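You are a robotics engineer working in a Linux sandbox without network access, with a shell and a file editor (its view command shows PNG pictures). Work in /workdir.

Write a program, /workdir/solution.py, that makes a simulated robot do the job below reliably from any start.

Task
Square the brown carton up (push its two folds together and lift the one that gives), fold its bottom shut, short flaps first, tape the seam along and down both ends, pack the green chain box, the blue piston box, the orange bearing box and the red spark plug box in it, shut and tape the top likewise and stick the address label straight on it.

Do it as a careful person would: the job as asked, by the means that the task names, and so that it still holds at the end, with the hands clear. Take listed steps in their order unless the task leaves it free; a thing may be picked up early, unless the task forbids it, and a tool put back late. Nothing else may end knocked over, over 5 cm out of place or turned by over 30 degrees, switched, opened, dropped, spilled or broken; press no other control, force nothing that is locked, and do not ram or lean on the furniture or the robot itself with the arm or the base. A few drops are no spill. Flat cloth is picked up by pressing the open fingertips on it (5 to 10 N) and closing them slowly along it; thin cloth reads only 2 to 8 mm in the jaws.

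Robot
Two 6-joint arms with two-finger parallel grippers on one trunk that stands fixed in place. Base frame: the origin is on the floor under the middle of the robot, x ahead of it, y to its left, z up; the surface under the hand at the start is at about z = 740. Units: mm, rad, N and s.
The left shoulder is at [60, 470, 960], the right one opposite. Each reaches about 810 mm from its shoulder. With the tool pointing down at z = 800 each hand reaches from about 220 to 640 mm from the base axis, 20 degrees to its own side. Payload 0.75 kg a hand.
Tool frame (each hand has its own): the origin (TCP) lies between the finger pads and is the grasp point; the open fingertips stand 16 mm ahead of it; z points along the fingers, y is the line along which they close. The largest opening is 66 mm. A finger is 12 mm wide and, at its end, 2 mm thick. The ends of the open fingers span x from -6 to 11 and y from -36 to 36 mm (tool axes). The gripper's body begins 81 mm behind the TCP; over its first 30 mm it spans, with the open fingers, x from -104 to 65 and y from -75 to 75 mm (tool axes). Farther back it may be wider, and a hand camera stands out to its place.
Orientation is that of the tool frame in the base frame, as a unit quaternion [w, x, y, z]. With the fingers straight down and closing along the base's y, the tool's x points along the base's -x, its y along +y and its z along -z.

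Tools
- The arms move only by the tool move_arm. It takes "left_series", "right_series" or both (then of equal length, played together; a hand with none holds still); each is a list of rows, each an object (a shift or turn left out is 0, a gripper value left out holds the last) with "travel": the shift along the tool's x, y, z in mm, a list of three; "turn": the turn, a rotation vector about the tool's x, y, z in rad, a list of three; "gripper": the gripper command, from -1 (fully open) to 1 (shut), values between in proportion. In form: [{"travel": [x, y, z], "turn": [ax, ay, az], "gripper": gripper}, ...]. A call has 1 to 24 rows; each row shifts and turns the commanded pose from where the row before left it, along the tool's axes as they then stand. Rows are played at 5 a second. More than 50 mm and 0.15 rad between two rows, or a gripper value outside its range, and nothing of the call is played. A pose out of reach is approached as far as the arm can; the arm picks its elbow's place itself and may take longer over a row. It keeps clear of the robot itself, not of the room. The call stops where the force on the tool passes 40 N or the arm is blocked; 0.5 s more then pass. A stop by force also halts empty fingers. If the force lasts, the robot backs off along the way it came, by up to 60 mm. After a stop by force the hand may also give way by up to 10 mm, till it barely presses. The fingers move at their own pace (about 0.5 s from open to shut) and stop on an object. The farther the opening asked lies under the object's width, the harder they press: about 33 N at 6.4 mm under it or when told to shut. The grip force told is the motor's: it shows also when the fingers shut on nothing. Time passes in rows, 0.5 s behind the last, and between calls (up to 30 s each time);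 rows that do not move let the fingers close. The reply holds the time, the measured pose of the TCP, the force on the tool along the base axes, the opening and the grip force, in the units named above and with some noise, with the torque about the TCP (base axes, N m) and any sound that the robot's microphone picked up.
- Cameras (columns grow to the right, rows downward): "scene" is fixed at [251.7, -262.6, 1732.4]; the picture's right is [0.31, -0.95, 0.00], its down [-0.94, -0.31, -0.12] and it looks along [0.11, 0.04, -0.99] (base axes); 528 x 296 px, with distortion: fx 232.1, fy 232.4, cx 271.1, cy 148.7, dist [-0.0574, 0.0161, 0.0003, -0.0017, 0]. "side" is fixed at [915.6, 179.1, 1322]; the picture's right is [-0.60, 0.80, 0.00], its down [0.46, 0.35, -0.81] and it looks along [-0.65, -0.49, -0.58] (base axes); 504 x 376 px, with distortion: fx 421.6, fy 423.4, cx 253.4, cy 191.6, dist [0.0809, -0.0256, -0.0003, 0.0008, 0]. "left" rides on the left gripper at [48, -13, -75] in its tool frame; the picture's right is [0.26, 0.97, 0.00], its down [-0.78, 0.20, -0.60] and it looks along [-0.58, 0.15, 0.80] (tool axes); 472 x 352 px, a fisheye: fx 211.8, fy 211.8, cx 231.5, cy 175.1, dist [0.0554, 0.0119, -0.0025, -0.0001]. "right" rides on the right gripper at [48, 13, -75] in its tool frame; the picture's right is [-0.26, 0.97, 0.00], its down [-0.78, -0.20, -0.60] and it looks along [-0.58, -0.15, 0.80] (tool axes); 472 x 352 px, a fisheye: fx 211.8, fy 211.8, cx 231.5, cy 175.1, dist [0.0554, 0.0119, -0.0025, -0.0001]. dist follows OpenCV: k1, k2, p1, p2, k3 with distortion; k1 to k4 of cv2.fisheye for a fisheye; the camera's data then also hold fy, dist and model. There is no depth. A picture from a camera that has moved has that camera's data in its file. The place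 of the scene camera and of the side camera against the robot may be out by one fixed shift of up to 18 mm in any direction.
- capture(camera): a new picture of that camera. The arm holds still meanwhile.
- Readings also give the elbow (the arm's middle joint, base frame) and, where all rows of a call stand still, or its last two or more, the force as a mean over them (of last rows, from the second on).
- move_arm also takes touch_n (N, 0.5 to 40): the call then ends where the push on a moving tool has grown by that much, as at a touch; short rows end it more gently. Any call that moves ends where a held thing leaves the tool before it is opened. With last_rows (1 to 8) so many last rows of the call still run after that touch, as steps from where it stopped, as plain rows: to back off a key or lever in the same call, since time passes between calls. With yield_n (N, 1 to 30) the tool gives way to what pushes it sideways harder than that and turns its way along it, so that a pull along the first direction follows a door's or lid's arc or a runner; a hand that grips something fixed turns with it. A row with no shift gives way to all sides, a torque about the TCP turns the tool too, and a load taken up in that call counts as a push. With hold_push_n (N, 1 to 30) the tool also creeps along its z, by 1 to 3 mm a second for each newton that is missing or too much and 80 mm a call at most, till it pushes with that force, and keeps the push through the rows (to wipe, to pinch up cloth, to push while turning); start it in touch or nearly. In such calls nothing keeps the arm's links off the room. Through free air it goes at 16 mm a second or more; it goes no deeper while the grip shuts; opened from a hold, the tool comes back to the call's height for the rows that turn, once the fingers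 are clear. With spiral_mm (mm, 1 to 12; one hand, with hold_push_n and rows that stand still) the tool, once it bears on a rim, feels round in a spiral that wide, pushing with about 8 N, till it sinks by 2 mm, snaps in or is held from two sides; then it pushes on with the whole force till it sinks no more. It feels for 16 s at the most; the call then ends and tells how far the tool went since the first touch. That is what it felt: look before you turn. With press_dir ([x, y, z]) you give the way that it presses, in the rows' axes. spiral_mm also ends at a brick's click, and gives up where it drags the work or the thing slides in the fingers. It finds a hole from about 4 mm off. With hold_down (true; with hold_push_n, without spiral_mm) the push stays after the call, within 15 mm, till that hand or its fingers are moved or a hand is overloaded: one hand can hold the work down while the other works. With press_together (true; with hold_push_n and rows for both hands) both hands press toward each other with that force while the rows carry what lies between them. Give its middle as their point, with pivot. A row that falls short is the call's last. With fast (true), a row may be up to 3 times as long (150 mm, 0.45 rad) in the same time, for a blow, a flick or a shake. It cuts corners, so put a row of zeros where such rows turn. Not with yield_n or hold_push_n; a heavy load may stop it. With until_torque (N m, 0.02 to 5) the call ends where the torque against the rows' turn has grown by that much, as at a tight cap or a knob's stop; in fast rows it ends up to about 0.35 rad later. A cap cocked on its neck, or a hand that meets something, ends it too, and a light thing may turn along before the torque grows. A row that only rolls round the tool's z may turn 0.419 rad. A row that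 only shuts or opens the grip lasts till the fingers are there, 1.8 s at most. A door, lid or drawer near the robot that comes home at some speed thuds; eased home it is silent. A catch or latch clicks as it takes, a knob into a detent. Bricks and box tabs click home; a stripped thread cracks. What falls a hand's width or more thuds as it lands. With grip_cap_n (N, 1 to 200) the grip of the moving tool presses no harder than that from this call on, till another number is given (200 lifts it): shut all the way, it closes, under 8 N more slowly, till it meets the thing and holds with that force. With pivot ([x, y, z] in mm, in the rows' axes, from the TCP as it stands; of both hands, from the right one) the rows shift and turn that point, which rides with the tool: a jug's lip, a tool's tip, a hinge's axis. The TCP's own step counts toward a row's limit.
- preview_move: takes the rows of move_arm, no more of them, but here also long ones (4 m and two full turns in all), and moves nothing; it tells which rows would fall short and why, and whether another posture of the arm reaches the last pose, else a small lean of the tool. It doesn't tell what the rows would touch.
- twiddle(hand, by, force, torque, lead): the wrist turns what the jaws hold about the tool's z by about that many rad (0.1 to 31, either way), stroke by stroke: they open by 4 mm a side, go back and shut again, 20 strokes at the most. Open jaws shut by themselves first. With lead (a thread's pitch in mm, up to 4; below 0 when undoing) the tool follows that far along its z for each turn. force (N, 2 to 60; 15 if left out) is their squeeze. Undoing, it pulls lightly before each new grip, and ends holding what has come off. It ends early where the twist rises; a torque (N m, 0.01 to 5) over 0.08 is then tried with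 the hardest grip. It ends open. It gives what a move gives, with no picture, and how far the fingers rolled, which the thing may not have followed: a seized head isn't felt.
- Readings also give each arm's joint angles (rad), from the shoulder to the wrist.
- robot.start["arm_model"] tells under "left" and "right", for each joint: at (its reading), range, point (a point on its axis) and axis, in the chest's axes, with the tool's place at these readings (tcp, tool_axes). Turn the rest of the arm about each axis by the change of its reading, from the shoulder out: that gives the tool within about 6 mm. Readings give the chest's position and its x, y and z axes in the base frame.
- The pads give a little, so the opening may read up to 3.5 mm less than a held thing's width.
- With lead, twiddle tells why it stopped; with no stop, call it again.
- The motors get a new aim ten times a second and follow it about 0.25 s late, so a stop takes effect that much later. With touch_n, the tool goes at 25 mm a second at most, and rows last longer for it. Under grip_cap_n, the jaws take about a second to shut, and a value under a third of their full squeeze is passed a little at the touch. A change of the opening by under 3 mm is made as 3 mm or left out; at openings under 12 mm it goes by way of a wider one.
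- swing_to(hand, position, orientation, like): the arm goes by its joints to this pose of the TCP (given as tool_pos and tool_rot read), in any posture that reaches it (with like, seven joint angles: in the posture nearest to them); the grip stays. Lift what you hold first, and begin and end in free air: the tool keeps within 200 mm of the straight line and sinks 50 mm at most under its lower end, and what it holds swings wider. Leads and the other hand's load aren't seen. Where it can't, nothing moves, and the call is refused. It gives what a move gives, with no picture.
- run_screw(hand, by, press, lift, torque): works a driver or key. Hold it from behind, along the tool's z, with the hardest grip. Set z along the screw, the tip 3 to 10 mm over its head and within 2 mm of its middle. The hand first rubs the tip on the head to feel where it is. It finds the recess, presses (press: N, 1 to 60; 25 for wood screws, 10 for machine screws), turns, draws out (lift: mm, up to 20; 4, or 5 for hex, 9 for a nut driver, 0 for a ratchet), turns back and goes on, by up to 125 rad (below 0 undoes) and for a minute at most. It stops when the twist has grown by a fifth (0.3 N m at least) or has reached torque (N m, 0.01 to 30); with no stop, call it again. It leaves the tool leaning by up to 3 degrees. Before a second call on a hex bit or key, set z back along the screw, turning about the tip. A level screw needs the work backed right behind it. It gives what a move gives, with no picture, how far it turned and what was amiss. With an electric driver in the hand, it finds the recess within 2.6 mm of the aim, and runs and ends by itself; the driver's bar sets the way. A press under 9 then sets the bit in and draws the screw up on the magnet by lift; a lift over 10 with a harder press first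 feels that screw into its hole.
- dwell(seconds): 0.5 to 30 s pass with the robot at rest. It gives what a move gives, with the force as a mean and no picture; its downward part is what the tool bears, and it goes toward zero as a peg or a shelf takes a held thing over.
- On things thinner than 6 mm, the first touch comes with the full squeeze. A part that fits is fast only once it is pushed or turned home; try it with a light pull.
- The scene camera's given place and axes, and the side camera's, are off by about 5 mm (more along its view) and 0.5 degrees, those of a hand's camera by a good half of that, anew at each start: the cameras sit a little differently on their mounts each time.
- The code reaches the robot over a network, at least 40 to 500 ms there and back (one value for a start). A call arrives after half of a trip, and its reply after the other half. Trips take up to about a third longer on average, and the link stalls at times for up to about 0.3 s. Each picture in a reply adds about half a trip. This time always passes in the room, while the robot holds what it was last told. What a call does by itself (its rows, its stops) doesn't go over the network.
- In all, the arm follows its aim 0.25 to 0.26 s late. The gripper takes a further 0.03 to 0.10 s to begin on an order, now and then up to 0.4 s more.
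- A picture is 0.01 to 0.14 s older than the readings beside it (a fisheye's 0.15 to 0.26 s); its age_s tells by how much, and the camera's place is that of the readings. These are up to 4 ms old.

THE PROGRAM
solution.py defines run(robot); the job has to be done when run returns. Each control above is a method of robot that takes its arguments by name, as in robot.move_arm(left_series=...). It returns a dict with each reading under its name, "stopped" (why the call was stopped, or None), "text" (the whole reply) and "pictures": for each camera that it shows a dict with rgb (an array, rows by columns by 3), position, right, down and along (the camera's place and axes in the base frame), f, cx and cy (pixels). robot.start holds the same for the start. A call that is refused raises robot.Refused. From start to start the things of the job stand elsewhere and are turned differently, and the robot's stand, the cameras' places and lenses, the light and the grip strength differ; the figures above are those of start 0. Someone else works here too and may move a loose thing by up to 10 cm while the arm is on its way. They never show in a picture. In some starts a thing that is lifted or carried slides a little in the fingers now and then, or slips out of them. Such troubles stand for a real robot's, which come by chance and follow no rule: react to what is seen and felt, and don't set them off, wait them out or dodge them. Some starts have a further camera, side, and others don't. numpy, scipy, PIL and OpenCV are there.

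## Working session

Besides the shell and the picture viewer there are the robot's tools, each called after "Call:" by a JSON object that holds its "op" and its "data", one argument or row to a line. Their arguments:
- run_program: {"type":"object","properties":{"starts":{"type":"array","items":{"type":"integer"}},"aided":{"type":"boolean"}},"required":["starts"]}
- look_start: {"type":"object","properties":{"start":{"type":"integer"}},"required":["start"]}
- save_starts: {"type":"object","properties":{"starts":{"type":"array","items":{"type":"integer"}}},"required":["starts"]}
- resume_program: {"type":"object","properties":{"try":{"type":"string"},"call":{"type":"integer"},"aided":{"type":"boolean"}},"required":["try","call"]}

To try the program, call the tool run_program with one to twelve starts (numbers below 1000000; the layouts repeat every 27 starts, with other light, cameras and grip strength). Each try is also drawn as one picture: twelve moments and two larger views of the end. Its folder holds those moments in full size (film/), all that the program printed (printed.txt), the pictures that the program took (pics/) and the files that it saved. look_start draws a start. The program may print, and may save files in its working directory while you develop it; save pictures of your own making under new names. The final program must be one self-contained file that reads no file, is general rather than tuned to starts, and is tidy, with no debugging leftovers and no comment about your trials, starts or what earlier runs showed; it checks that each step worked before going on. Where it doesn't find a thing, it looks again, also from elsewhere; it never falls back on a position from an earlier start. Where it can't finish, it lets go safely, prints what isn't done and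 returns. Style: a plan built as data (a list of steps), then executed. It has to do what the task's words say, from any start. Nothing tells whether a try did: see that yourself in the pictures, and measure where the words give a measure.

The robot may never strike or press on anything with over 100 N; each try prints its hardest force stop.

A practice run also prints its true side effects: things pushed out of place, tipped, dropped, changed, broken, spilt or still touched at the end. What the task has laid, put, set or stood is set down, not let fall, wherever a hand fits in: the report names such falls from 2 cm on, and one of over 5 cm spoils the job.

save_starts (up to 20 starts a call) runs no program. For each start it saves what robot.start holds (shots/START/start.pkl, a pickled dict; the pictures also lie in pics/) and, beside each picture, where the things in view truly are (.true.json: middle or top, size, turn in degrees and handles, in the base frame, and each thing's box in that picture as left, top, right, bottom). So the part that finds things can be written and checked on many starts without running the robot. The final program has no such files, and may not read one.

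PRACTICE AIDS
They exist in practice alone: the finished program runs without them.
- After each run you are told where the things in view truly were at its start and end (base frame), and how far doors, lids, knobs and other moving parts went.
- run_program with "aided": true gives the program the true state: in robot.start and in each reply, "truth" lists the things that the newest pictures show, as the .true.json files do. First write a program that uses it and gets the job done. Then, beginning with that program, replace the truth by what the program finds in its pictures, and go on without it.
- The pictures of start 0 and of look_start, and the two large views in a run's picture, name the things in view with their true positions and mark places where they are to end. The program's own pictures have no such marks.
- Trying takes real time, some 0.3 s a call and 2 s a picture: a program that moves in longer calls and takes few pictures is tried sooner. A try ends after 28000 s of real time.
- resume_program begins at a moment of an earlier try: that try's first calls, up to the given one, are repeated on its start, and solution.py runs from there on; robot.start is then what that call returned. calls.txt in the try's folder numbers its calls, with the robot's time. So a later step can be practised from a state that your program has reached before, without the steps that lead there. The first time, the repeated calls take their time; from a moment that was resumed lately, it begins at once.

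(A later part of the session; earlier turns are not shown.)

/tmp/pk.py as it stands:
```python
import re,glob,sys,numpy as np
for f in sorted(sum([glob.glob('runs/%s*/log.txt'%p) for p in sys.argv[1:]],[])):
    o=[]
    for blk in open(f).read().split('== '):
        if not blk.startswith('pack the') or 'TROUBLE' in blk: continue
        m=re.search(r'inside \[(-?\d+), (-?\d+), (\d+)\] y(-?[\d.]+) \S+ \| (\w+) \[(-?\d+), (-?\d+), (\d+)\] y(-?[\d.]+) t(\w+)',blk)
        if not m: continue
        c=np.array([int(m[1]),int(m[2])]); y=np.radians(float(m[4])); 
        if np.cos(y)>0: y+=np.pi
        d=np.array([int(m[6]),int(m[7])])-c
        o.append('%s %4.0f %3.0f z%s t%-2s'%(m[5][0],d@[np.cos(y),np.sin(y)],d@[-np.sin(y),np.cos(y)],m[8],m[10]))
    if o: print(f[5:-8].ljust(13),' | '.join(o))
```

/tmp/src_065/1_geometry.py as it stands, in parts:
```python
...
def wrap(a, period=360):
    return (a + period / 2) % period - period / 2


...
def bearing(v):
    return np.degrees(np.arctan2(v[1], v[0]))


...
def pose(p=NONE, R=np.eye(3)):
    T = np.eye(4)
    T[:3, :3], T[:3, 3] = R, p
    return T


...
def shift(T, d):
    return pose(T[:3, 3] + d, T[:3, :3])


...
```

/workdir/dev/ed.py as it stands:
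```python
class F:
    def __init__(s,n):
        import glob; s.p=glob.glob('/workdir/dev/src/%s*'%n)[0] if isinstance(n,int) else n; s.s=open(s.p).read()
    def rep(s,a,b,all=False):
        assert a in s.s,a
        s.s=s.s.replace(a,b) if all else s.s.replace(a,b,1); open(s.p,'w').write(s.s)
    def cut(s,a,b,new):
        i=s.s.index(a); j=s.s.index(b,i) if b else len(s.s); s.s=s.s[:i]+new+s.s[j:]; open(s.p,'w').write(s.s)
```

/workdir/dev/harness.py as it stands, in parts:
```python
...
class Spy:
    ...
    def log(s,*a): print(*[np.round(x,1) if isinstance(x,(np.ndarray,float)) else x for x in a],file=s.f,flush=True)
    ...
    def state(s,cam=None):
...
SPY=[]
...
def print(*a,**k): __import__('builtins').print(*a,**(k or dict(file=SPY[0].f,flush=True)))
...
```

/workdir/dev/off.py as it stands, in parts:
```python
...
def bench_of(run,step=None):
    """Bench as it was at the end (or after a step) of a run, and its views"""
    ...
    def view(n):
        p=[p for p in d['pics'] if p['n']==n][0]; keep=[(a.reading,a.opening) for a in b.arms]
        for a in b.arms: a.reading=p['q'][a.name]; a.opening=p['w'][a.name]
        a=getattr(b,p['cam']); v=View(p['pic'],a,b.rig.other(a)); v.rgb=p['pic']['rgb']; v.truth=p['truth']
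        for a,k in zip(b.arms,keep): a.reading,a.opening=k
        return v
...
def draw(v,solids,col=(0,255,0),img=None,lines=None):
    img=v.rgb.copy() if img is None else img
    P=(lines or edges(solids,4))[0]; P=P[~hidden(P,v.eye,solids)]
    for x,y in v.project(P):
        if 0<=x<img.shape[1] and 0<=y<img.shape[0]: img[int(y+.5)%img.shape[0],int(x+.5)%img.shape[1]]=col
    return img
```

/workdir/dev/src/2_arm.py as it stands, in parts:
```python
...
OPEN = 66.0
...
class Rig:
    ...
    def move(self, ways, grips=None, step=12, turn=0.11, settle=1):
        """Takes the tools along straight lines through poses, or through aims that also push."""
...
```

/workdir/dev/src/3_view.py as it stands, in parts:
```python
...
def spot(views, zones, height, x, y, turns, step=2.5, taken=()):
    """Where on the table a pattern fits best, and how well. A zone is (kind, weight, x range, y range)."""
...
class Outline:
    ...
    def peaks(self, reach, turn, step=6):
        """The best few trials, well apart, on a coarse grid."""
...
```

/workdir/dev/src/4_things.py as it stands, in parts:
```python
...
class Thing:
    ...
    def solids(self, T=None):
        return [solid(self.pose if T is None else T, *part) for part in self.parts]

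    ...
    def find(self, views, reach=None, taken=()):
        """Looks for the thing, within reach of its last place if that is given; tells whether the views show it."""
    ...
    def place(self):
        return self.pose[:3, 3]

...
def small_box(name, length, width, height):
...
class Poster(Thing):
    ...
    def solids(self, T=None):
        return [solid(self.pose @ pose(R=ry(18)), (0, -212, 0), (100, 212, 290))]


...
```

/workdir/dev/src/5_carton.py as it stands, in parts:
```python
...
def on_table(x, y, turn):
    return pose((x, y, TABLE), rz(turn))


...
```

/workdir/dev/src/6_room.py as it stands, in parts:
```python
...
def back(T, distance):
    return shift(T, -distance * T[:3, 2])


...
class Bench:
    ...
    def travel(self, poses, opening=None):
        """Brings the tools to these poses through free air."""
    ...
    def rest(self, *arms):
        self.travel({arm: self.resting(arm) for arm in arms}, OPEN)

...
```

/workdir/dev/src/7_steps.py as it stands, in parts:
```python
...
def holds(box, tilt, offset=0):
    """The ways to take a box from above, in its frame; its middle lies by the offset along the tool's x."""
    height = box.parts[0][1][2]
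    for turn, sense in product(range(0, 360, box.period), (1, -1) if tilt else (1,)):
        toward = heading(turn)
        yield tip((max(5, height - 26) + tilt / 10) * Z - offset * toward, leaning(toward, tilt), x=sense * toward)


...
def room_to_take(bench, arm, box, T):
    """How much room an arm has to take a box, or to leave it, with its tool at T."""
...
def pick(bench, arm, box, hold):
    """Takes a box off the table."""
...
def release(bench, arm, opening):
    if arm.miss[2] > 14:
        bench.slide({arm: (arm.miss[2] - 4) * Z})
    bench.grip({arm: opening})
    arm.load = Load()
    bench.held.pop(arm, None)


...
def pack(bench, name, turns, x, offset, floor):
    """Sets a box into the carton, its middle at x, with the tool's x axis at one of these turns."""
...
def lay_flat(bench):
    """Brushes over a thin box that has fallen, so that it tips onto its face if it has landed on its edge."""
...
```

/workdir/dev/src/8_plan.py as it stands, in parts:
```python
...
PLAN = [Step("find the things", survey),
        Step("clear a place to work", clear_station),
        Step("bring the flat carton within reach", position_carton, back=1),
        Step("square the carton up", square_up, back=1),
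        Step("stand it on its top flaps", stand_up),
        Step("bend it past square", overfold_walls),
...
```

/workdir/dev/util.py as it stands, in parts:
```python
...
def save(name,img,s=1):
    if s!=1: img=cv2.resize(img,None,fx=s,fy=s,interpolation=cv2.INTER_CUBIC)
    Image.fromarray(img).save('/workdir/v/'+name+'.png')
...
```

```bash
cd /workdir; cut -c1-190 runs/083_start82/log.txt | sed 's/B[BTW]:[-0-9]* //g;s/[FLR][BTW]:[-0-9]* //g;s/| carton [^|]*//' | sed -n '1,/== pack the blue/p'; python /tmp/pk.py 083; cat runs/083_start82/printed.txt | tail
```

```text
resumed /workdir/runs/073_start65/keys.pkl push the carton aside 0.2300
== pack the orange bearing box (0 min)
!! TROUBLE Trouble('slip') []
   T#234 pic0 | inside [355, -268, 748] y149.0 tNone | orange [323, -247, 936] y-122.0 t1
Could not pack the orange bearing box: slip.
#236 586s R [ 332 -244  932] e[0 0 0] w45.4 f8
#237 588s L [ 315  334 1023] e[-1  0  0] w65.5 f6 R [ 332 -245  932] e[0 0 0] w45.4 f7
#238 589s L [ 315  334 1024] e[-2  0  1] w65.5 f3 R [ 332 -244  932] e[0 0 0] w65.3 f9 heard: thud
#239 591s L [ 316  333 1113] e[ 0 -1  0] w65.5 f11
#240 593s R [ 331 -244 1023] e[-2  0  1] w65.3 f6
#241 595s L [ 320  330 1028] e[0 0 4] w65.5 f5 R [ 319 -331 1026] e[-1 -1  2] w65.3 f10
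#242 596s L [ 320  331 1020] e[ 1  1 -4] w65.5 f4
   anchor left [3.54, 0.007] -> [4.043, 0.016]
#243 597s R [ 320 -332 1024] e[-1 -2  0] w65.3 f3
   anchor right [3.339, 0.017] -> [2.426, 0.007]
#244 601s L [ 293 -142  981] e[  1   1 -10] w65.5 f8 R [ 270 -321 1008] e[ 0  0 -3] w65.3 f6
   locate [ 357. -259.] y150 shear 92 flaps [-41   2 -38   0] k0.243 1.1s err [3. 8.] 1.0 sh1 fl[-2  1 -1  1]
#247 607s L [ 320  328 1019] e[ 0 -2 -5] w65.5 f10 R [ 218 -245  925] e[-1 -2 -4] w65.3 f6
#249 612s R [ 300 -295  941] e[-3 -1 -5] w65.3 f7
   find orange bearing box True 1.19 [ 316. -249.] -31 err [-7.4 -1.7] -89.1
Could not lay a fallen box flat: there is no room or reach to tip the orange bearing box over.
#251 614s L [ 320  328 1015] e[ 1  0 -4] w65.5 f5 R [ 299 -295  938] e[-1  0 -4] w65.3 f4
#252 615s L [ 320  328 1015] e[ 1  0 -4] w65.5 f4 R [ 299 -295  938] e[-1  0 -4] w65.3 f3
#253 617s L [ 319  326 1103] e[-1 -2 -6] w65.5 f10
#254 619s R [ 299 -296 1026] e[ 0 -1 -5] w65.3 f5
#255 621s L [ 320  330 1019] e[ 0  0 -5] w65.5 f10 R [ 319 -333 1020] e[ 0 -3 -4] w65.3 f8
#256 625s L [ 292 -141  978] e[ -1   3 -13] w65.5 f17 R [ 269 -321 1009] e[-1 -1 -2] w65.3 f6
   locate [ 357. -259.] y150 shear 92 flaps [-41   2 -38   0] k0.242 1.4s err [3. 8.] 0.7 sh1 fl[-2  1 -1  1]
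== pack the orange bearing box (1 min)
#259 629s R [ 282 -313  961] e[-1 -2 -5] w65.3 f5
   inside orange bearing box 765
   T#261 pic9 | inside [355, -268, 748] y149.0 tNone | orange [323, -247, 757] y-122.0 t0
   -> resume at 262
== pack the blue piston box (1 min)
083_start82   o   38  -2 z757 t0  | b  -13   4 z767 t5  | g   -5  -1 z798 t5 
```

```bash
cd /workdir; python - <<'EOF'
import sys; sys.path.insert(0,'/workdir/dev')
from ed import F
f=F(8)
f.rep('["orange bearing box", [0], 43, 13, 8]','["orange bearing box", [0], 46, 16, 8]')
f.rep('["blue piston box", [180], -20, 0, 8]','["blue piston box", [180], -23, 3, 8]')
f.rep('[90, 270], -10, 0, 50]','[90, 270], -14, 0, 50]')
f.rep('[90, 270], -9, 0, 72]','[90, 270], -13, 0, 72]')
EOF
cat > dev/patch.py <<'EOF'

_first=[1]
def on_edge(bench,box,xy):
    spy=SPY[0]
    def options():
        for arm in bench.arms[::-1]:
            for hold in holds(box,42):
                r=room_to_take(bench,arm,box,box.pose@hold)
                if r<5: continue
                for yaw in range(0,360,30):
                    for s in (1,-1):
                        P=on_table(*xy,yaw)@pose((0,0,27),Rotation.from_rotvec(hold[:3,1]*s*np.pi/2).as_matrix())@pose(-10*Z)
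                        T=P@hold
                        if T[2,2]<-0.3: yield min(r,room_to_take(bench,arm,box,T)),arm,hold,T
    r,arm,hold,T=max(options(),key=lambda o:o[0]); spy.log('   room',r,arm.name)
    pick(bench,arm,box,lambda:hold)
    bench.travel({arm:shift(T,50*Z)}); bench.move({arm:T},step=9)
    release(bench,arm,OPEN); bench.move({arm:back(arm.goal,70)},step=18,settle=0); bench.rest(arm)
    box.pose=on_table(xy[0]+15,xy[1]-20,0); bench.fallen=box; spy.state('scene')
def pack2(bench,name,*a):
    spy=SPY[0]
    if _first:
        _first.clear(); box=bench.boxes[name]
        for xy in ((430,-20),(470,-90)):
            on_edge(bench,box,xy); spy.log('---- lay flat'); lay_flat(bench); spy.state('scene')
    pack(bench,name,*a)
PLAN[:]=[s._replace(action=pack2) if s.action is pack else s for s in PLAN]
EOF
dev/build "STOP='pack the red'" AGAIN=True
```

```text
2475 solution.py
```

Call:
{"op": "resume_program", "data": {
  "try": "076_start82",
  "call": 233,
  "aided": true
}}

```text
start 82: the program ran to its end; ended at 547 s after 2 calls; force stops 0; side effects: none; picture: runs/084_start82/film.png
truly, at the start (base frame, mm): brown carton middle [442.0, -186.0, 742.0], turned -87.0 degrees; green chain box middle [339.0, -14.0, 751.0], turned -162.0 degrees; brown carton inside top [397.0, -188.0, 813.0], turned -87.0 degrees; blue piston box middle [274.0, 125.0, 761.0], turned 50.0 degrees; orange bearing box middle [533.0, -33.0, 750.0], turned 68.0 degrees; red spark plug box middle [384.0, 149.0, 752.0], turned 16.0 degrees; address label middle [504.0, 108.0, 815.0], turned -80.0 degrees; label feeder middle [529.0, 113.0, 777.0], turned -80.0 degrees; brown carton back bottom flap middle [362.0, -330.0, 751.0], turned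 to 0.0 degrees (shut 90.0, open 0.0); brown carton front bottom flap middle [355.0, -190.0, 742.0], turned to 0.0 degrees (shut 90.0, open 0.0); brown carton left bottom flap middle [358.0, -160.0, 748.0], turned to 0.0 degrees (shut 90.0, open 0.0); brown carton back wall middle [449.0, -325.0, 751.0], turned to 178.0 degrees (shut 90.0, open 0.0); brown carton left wall middle [440.0, -155.0, 748.0], turned to 2.0 degrees (shut 90.0, open 0.0); brown carton left top flap middle [523.0, -151.0, 748.0], turned to 0.0 degrees (shut 90.0, open 0.0); brown carton back top flap middle [535.0, -321.0, 751.0], turned to 0.0 degrees (shut 90.0, open 0.0); brown carton front top flap middle [528.0, -181.0, 742.0], turned to 0.0 degrees (shut 90.0, open 0.0)
truly, at the end (base frame, mm): brown carton middle [318.0, -330.0, 792.0], turned 149.0 degrees; green chain box middle [275.0, 31.0, 751.0], turned -35.0 degrees; brown carton inside top [355.0, -268.0, 748.0], turned 149.0 degrees; blue piston box middle [274.0, 125.0, 761.0], turned 50.0 degrees; orange bearing box middle [543.0, -25.0, 750.0], turned 61.0 degrees; red spark plug box middle [384.0, 149.0, 752.0], turned 16.0 degrees; address label middle [504.0, 108.0, 815.0], turned -80.0 degrees; brown carton right top flap middle [266.0, -214.0, 875.0], turned to 0.4 degrees (shut 90.0, open 0.0); brown carton front top flap middle [306.0, -348.0, 871.0], turned to -37.4 degrees (shut 90.0, open 0.0); brown carton back top flap middle [400.0, -186.0, 871.0], turned to -38.6 degrees (shut 90.0, open 0.0); brown carton right wall middle [266.0, -214.0, 792.0], turned to 88.3 degrees (shut 90.0, open 0.0); brown carton left top flap middle [441.0, -320.0, 875.0], turned to -1.2 degrees (shut 90.0, open 0.0); brown carton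 back wall middle [389.0, -205.0, 792.0], turned to 91.7 degrees (shut 90.0, open 0.0); brown carton right bottom flap middle [297.0, -232.0, 746.0], turned to 89.8 degrees (shut 90.0, open 0.0); brown carton back bottom flap middle [370.0, -235.0, 742.0], turned to 90.1 degrees (shut 90.0, open 0.0); brown carton left wall middle [440.0, -320.0, 792.0], turned to 88.3 degrees (shut 90.0, open 0.0)
truly, parts that move: brown carton back bottom flap turns from 90 (shut) to 0 (open) degrees: 0 at the start, 0 to 90.1 on the way, 90.1 at the end; brown carton front bottom flap turns from 90 (shut) to 0 (open) degrees: 0 at the start, 0 to 0 on the way, 0 at the end; brown carton left bottom flap turns from 90 (shut) to 0 (open) degrees: 0 at the start, 0 to 0 on the way, 0 at the end; brown carton back wall turns from 90 (shut) to 0 (open) degrees: 178 at the start, 91.7 to 178 on the way, 91.7 at the end; brown carton left wall turns from 90 (shut) to 0 (open) degrees: 2 at the start, 2 to 88.3 on the way, 88.3 at the end; brown carton left top flap turns from 90 (shut) to 0 (open) degrees: 0 at the start, -1.2 to 0 on the way, -1.2 at the end; brown carton back top flap turns from 90 (shut) to 0 (open) degrees: 0 at the start, -38.6 to 0 on the way, -38.6 at the end; brown carton front top flap turns from 90 (shut) to 0 (open) degrees: 0 at the start, -37.4 to 0 on the way, -37.4 at the end
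```

```bash
cd /workdir; cut -c1-200 runs/084_start82/log.txt | head -5; cat > /tmp/o.py <<'EOF'
from off import *
b=bench_of('076_start82','push the carton aside'); box=b.boxes['orange bearing box']
def options(xy,tilt):
    for arm in b.arms[::-1]:
        for hold in holds(box,tilt):
            r=room_to_take(b,arm,box,box.pose@hold)
            if r<2: continue
            for yaw in range(0,360,30):
                for s in (1,-1):
                    P=on_table(*xy,yaw)@pose((0,0,27),Rotation.from_rotvec(hold[:3,1]*s*np.pi/2).as_matrix())@pose(-10*Z)
                    T=P@hold
                    if T[2,2]<-0.3: yield min(r,room_to_take(b,arm,box,T)),arm.name,yaw,s
for tilt in (32,42,52):
  for xy in ((430,-20),(470,-90),(400,-60)):
    print(tilt,xy,max(options(xy,tilt),default=None))
EOF
dev/py /tmp/o.py
```

```text
resumed /workdir/runs/076_start82/keys.pkl push the carton aside 0.0000
== pack the orange bearing box (0 min)
!! TROUBLE ValueError('max() iterable argument is empty') ["pack2:on_edge(bench,box,xy); spy.log('---- lay flat'); l"]
   T#234 pic0 BB:90 BT:-38 BW:91 FT:-37 LT:-1 LW:88 RB:89 RT:0 RW:88 | carton [318, -330, 792] y149.0 t90 | inside [355, -268, 748] y149.0 tNone | orange [543, -25, 750] y61.0 t0
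'---- lay flat'); lay_flat(bench); spy.state('scene')
32 (430, -20) (np.float64(4.628614988949835), 'left', 270, -1)
32 (470, -90) (np.float64(4.628614988949835), 'left', 240, -1)
32 (400, -60) (np.float64(4.220720033751291), 'left', 210, -1)
42 (430, -20) None
42 (470, -90) None
42 (400, -60) None
52 (430, -20) None
52 (470, -90) None
52 (400, -60) None
```

```bash
cd /workdir; python - <<'EOF'
import sys; sys.path.insert(0,'/workdir/dev')
from ed import F
f=F('/workdir/dev/patch.py')
f.rep("for hold in holds(box,42):","for hold in [h for t in (32,42,52) for h in holds(box,t)]:")
f.rep("if r<5: continue","if r<2: continue")
EOF
dev/build "STOP='pack the red'" AGAIN=True
```

```text
2475 solution.py
```

Call:
{"op": "resume_program", "data": {
  "try": "076_start82",
  "call": 233,
  "aided": true
}}

```text
start 82: the program ran to its end; ended at 832 s after 145 calls; force stops 0; side effects: none; picture: runs/085_start82/film.png
truly, at the start (base frame, mm): brown carton middle [442.0, -186.0, 742.0], turned -87.0 degrees; green chain box middle [339.0, -14.0, 751.0], turned -162.0 degrees; brown carton inside top [397.0, -188.0, 813.0], turned -87.0 degrees; blue piston box middle [274.0, 125.0, 761.0], turned 50.0 degrees; orange bearing box middle [533.0, -33.0, 750.0], turned 68.0 degrees; red spark plug box middle [384.0, 149.0, 752.0], turned 16.0 degrees; address label middle [504.0, 108.0, 815.0], turned -80.0 degrees; label feeder middle [529.0, 113.0, 777.0], turned -80.0 degrees; brown carton back bottom flap middle [362.0, -330.0, 751.0], turned to 0.0 degrees (shut 90.0, open 0.0); brown carton front bottom flap middle [355.0, -190.0, 742.0], turned to 0.0 degrees (shut 90.0, open 0.0); brown carton left bottom flap middle [358.0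, -160.0, 748.0], turned to 0.0 degrees (shut 90.0, open 0.0); brown carton back wall middle [449.0, -325.0, 751.0], turned to 178.0 degrees (shut 90.0, open 0.0); brown carton left wall middle [440.0, -155.0, 748.0], turned to 2.0 degrees (shut 90.0, open 0.0); brown carton left top flap middle [523.0, -151.0, 748.0], turned to 0.0 degrees (shut 90.0, open 0.0); brown carton back top flap middle [535.0, -321.0, 751.0], turned to 0.0 degrees (shut 90.0, open 0.0); brown carton front top flap middle [528.0, -181.0, 742.0], turned to 0.0 degrees (shut 90.0, open 0.0)
truly, at the end (base frame, mm): brown carton middle [319.0, -329.0, 792.0], turned 149.0 degrees; green chain box middle [369.0, -274.0, 799.0], turned -122.0 degrees; brown carton inside top [356.0, -267.0, 748.0], turned 149.0 degrees; blue piston box middle [372.0, -279.0, 767.0], turned 148.0 degrees; orange bearing box middle [317.0, -243.0, 757.0], turned -121.0 degrees; red spark plug box middle [369.0, -272.0, 822.0], turned -122.0 degrees; address label middle [503.0, 109.0, 815.0], turned -81.0 degrees; brown carton left top flap middle [442.0, -319.0, 875.0], turned to -1.1 degrees (shut 90.0, open 0.0); brown carton front top flap middle [307.0, -347.0, 871.0], turned to -37.4 degrees (shut 90.0, open 0.0); brown carton back top flap middle [401.0, -185.0, 871.0], turned to -38.7 degrees (shut 90.0, open 0.0); brown carton right top flap middle [267.0, -214.0, 875.0], turned to 0.4 degrees (shut 90.0, open 0.0); brown carton back wall middle [389.0, -204.0, 792.0], turned to 91.7 degrees (shut 90.0, open 0.0); brown carton left wall middle [441.0, -319.0, 792.0], turned to 88.3 degrees (shut 90.0, open 0.0); brown carton right wall middle [267.0, -214.0, 792.0], turned to 88.3 degrees (shut 90.0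, open 0.0); brown carton left bottom flap middle [410.0, -301.0, 745.0], turned to 89.8 degrees (shut 90.0, open 0.0); brown carton front bottom flap middle [337.0, -298.0, 742.0], turned to 90.1 degrees (shut 90.0, open 0.0)
truly, parts that move: brown carton back bottom flap turns from 90 (shut) to 0 (open) degrees: 0 at the start, 0 to 90.1 on the way, 90.1 at the end; brown carton front bottom flap turns from 90 (shut) to 0 (open) degrees: 0 at the start, 0 to 90.2 on the way, 90.1 at the end; brown carton left bottom flap turns from 90 (shut) to 0 (open) degrees: 0 at the start, 0 to 89.8 on the way, 89.8 at the end; brown carton back wall turns from 90 (shut) to 0 (open) degrees: 178 at the start, 91.7 to 178 on the way, 91.7 at the end; brown carton left wall turns from 90 (shut) to 0 (open) degrees: 2 at the start, 2 to 88.3 on the way, 88.3 at the end; brown carton left top flap turns from 90 (shut) to 0 (open) degrees: 0 at the start, -1.2 to 0 on the way, -1.1 at the end; brown carton back top flap turns from 90 (shut) to 0 (open) degrees: 0 at the start, -38.7 to 0 on the way, -38.7 at the end; brown carton front top flap turns from 90 (shut) to 0 (open) degrees: 0 at the start, -37.4 to 0 on the way, -37.4 at the end
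```

```bash
cd /workdir; cut -c1-190 runs/085_start82/log.txt | sed 's/B[BTW]:[-0-9]* //g;s/[FLR][BTW]:[-0-9]* //g;s/| carton [^|]*//' | grep -v '^#' ; python /tmp/pk.py 085
```

```text
resumed /workdir/runs/076_start82/keys.pkl push the carton aside 0.0000
== pack the orange bearing box (0 min)
   room 4.6 left
   find orange bearing box True 1.32 [540. -12.] 63 err [-3.5 13.5] 1.7
   find orange bearing box True 1.32 [540. -10.] 62 err [-3.5 15. ] 1.1
   T#249 pic2 | inside [355, -268, 748] y149.0 tNone | orange [439, -34, 763] y-121.0 t90
---- lay flat
   find orange bearing box True 0.94 [430. -18.] 33 err [-9.5 16.5] -25.8
   find orange bearing box True 0.94 [423.  13.] 1 err [-5. 17.] -19.9
   T#261 pic7 | inside [355, -268, 748] y149.0 tNone | orange [428, -4, 763] y-159.0 t90
   room 13.4 left
   find orange bearing box True 0.92 [433.  24.] 14 err [ 5. 28.] -6.8
   find red spark plug box True 1.21 [376. 157.] 18 err [-8.   8.5] 2.3
   find orange bearing box True 0.84 [418.  18.] 19 err [-10.   21.5] -1.7
   find green chain box True 0.88 [270.  38.] 147 err [-5.   6.8] 2.2
   find red spark plug box True 1.18 [376. 158.] 17 err [-8.5  9.5] 1.4
   find orange bearing box True 0.85 [432.  25.] 23 err [ 3.5 29.5] 1.8
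   find red spark plug box True 1.17 [376. 158.] 18 err [-8.5  9. ] 1.7
   find orange bearing box True 0.77 [430.  23.] 22 err [ 1.5 27.5] 0.7
!! TROUBLE Trouble('the hand did not get the orange bearing box by its sides') ["pack2:on_edge(bench,box,xy); spy.log('---- lay flat'); l", 'on_edge:pick(bench,arm,box,lambda:hold)']
   T#274 pic12 | inside [355, -268, 748] y149.0 tNone | orange [423, 7, 763] y-162.0 t91
Could not pack the orange bearing box: the hand did not get the orange bearing box by its sides.
   locate [ 357. -259.] y150 shear 92 flaps [-41   0 -38   0] k0.241 1.1s err [3. 9.] 0.7 sh1 fl[-2  0 -1  1]
   find orange bearing box True 1.28 [420.  17.] 21 err [-3.5 10. ] 3.1
   find orange bearing box True 1.00 [434. -19.] 20 err [-3.   9.5] 1.3
== pack the orange bearing box (3 min)
   inside orange bearing box 54
   find orange bearing box True 1.37 [434. -19.] 20 err [-3.  10.5] 1.4
   glance 0.150 (np.float64(2.5495097567963922), np.float64(0.0))
   inside orange bearing box 378
   T#310 pic24 | inside [356, -267, 748] y149.0 tNone | orange [317, -243, 757] y-121.0 t0
   -> resume at 311
== pack the blue piston box (4 min)
   find green chain box True 1.32 [267.  36.] 147 err [-7.5  4.8] 1.6
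   find red spark plug box True 1.44 [375. 157.] 17 err [-9.5  8.5] 1.1
   find blue piston box True 1.36 [266. 132.] 50 err [-8.   7.5] 0.3
   find blue piston box True 1.53 [388. -58.] 92 err [-4. 10.] 1.2
   glance 0.219 (np.float64(1.4964703864286688), np.float64(0.01570796326792139))
   inside blue piston box 864
   T#336 pic29 | inside [356, -267, 748] y149.0 tNone | blue [372, -279, 767] y148.0 t6
   -> resume at 337
== pack the green chain box (4 min)
   find green chain box True 1.58 [269.  36.] 147 err [-5.5  4.8] 1.6
   glance 0.153 (np.float64(2.9154759474226504), np.float64(0.0))
   inside green chain box 2052
   T#351 pic33 | inside [356, -267, 748] y149.0 tNone | green [369, -274, 799] y-122.0 t6
   -> resume at 352
== pack the red spark plug box (5 min)
   find red spark plug box True 1.35 [376. 157.] 17 err [-8.  8.] 1.0
   find red spark plug box True 1.40 [388. -40.] -87 err [-4.6  7.9] 1.2
   glance 0.103 (np.float64(2.5), np.float64(0.0))
   inside red spark plug box 1323
   T#377 pic38 | inside [356, -267, 748] y149.0 tNone | red [369, -272, 822] y-122.0 t6
   -> resume at 378
085_start82   o   46  -0 z757 t0  | b  -20   2 z767 t6  | g  -15  -1 z799 t6  | r  -14  -2 z822 t6 
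```

```bash
cd /workdir; cat > /tmp/o.py <<'EOF'
from off import *
from PIL import Image
b=bench_of('085_start82'); P=[p for p in b.d['pics'] if p['cam'] in('left','right')]
print([(p['n'],p['cam']) for p in P][:14])
ns=[p['n'] for p in P if 249<p['n']<261]
V=[b.view(n) for n in ns]
e=replace(small_box('orange bearing box',46,20,46),pose=on_table(445,-40,0))
score,T=spot(V[:2],e.zones,e.height,(300,600),(-200,120),e.turns); print(score,T[:2,3],bearing(T[:3,0]))
print(e.find(V[:2],170),e.place,e.turn)
ims=[draw(v,e.solids()) for v in V[:2]]
Image.fromarray(np.hstack(ims)).save('/tmp/a.png')
EOF
dev/py /tmp/o.py
```

```text
[(236, 'left'), (238, 'left'), (251, 'right'), (253, 'right'), (257, 'right'), (260, 'right'), (264, 'left'), (266, 'left'), (268, 'left'), (270, 'left'), (283, 'right'), (284, 'left'), (286, 'left'), (288, 'left')]
0.9422954320907593 [432.5 -15. ] 29.999999999999996
True [429.5 -17.5 740. ] 33.199999999999996
```

View /tmp/a.png

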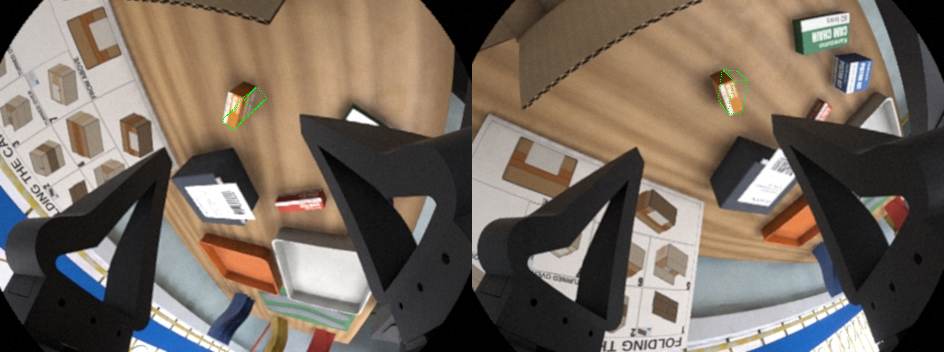

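```bash
cd /workdir; rm dev/patch.py; python - <<'EOF'
import sys; sys.path.insert(0,'/workdir/dev')
from ed import F
f=F(4)
f.rep("    period: int = 0\n","    period: int = 0\n    doubt: tuple = (10, 8)  # the shift and the turn by which the zones may mislead\n")
f.rep("outline.peaks(10, 8)","outline.peaks(*self.doubt)")
f=F(7)
f.rep("    edgewise, solids = replace(small_box(box.name, length, height, width), pose=box.pose), bench.solids(box)\n","    edgewise = replace(small_box(box.name, length, height, width), pose=box.pose, doubt=(14, 44))\n    solids = bench.solids(box)\n")
EOF
cat > /tmp/o.py <<'EOF'
from off import *
b=bench_of('085_start82'); P=[p for p in b.d['pics'] if p['cam'] in('left','right')]
for ns,tr in (((251,253),(439,-34,-121)),((257,260),(428,-4,-159)),((286,288),(423,7,-162))):
    V=[b.view(n) for n in ns]
    e=replace(small_box('orange bearing box',46,20,46),pose=on_table(445,-40,0),doubt=(14,44))
    t=time.time(); print(e.find(V,170),e.place[:2]-tr[:2],wrap(e.turn-tr[2],180),time.time()-t)
EOF
dev/py /tmp/o.py
```

```text
True [-3.4 10. ] 2.1000000000000227 0.4627714157104492
True [-4. 26.] -66.1 0.45438647270202637
True [-3.   9.7] -0.8000000000000114 0.45449090003967285
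```

```bash
cd /workdir; sed -i 's/doubt=(14,44)/doubt=(18,88)/' /tmp/o.py; cat >> /tmp/o.py <<'EOF'
from PIL import Image
V=[b.view(n) for n in (257,260)]; e.find(V,170)
Image.fromarray(np.hstack([draw(v,e.solids()) for v in V])).save('/tmp/a.png')
EOF
dev/py /tmp/o.py
```

```text
True [-3.4 10.3] 2.1999999999999886 0.5291154384613037
True [-5.5 10.5] 5.7000000000000455 0.5160987377166748
True [-3.   9.5] -1.1999999999999886 0.5320162773132324
```

```bash
cd /workdir; sed -i 's/doubt=(14, 44)/doubt=(18, 88)/' dev/src/7_steps.py; dev/build AGAIN=True; cat dev/sum; (while true; do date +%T; free -m | sed -n 2p; sleep 60; done > /tmp/mem.log 2>&1 &) 
```

```text
2449 solution.py
#!/usr/bin/env python
"""sum <run prefix>: one block per try: troubles, covers, last step"""
import glob,sys,re
for d in sorted(glob.glob('/workdir/runs/%s*'%sys.argv[1]),key=lambda d:int(d.split('start')[1])):
    L=open(d+'/log.txt').read().split('\n'); n=int(d.split('start')[1]); out=[]; step=''; ks=[]; t=''
    for i,l in enumerate(L):
        if l.startswith('=='): step=l[3:]
        m=re.match(r'#(\d+) (\d+)s',l)
        if m: t=m.group(0)
        if l.startswith('!!') or l.startswith('Could not back') or l.startswith('Could not find the carton again') or 'Error' in l: out.append('  %s [%s] %s'%(t,step[:26],re.sub(r"TROUBLE Trouble|\[.*",'',l)[:130]))
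        if 'cover' in l: out.append(l)
        if 'thud' in l: out.append('  %s thud [%s]'%(t,step[:26]))
        m=re.search(r' k(0\.\d+) \d',l)
        if m: ks.append(float(m.group(1)))
    print('%s (L%d) end %s %s | k %s'%(d.split('/')[-1],n%27,t,step,sorted(ks)[:3])); print('\n'.join(out))
```

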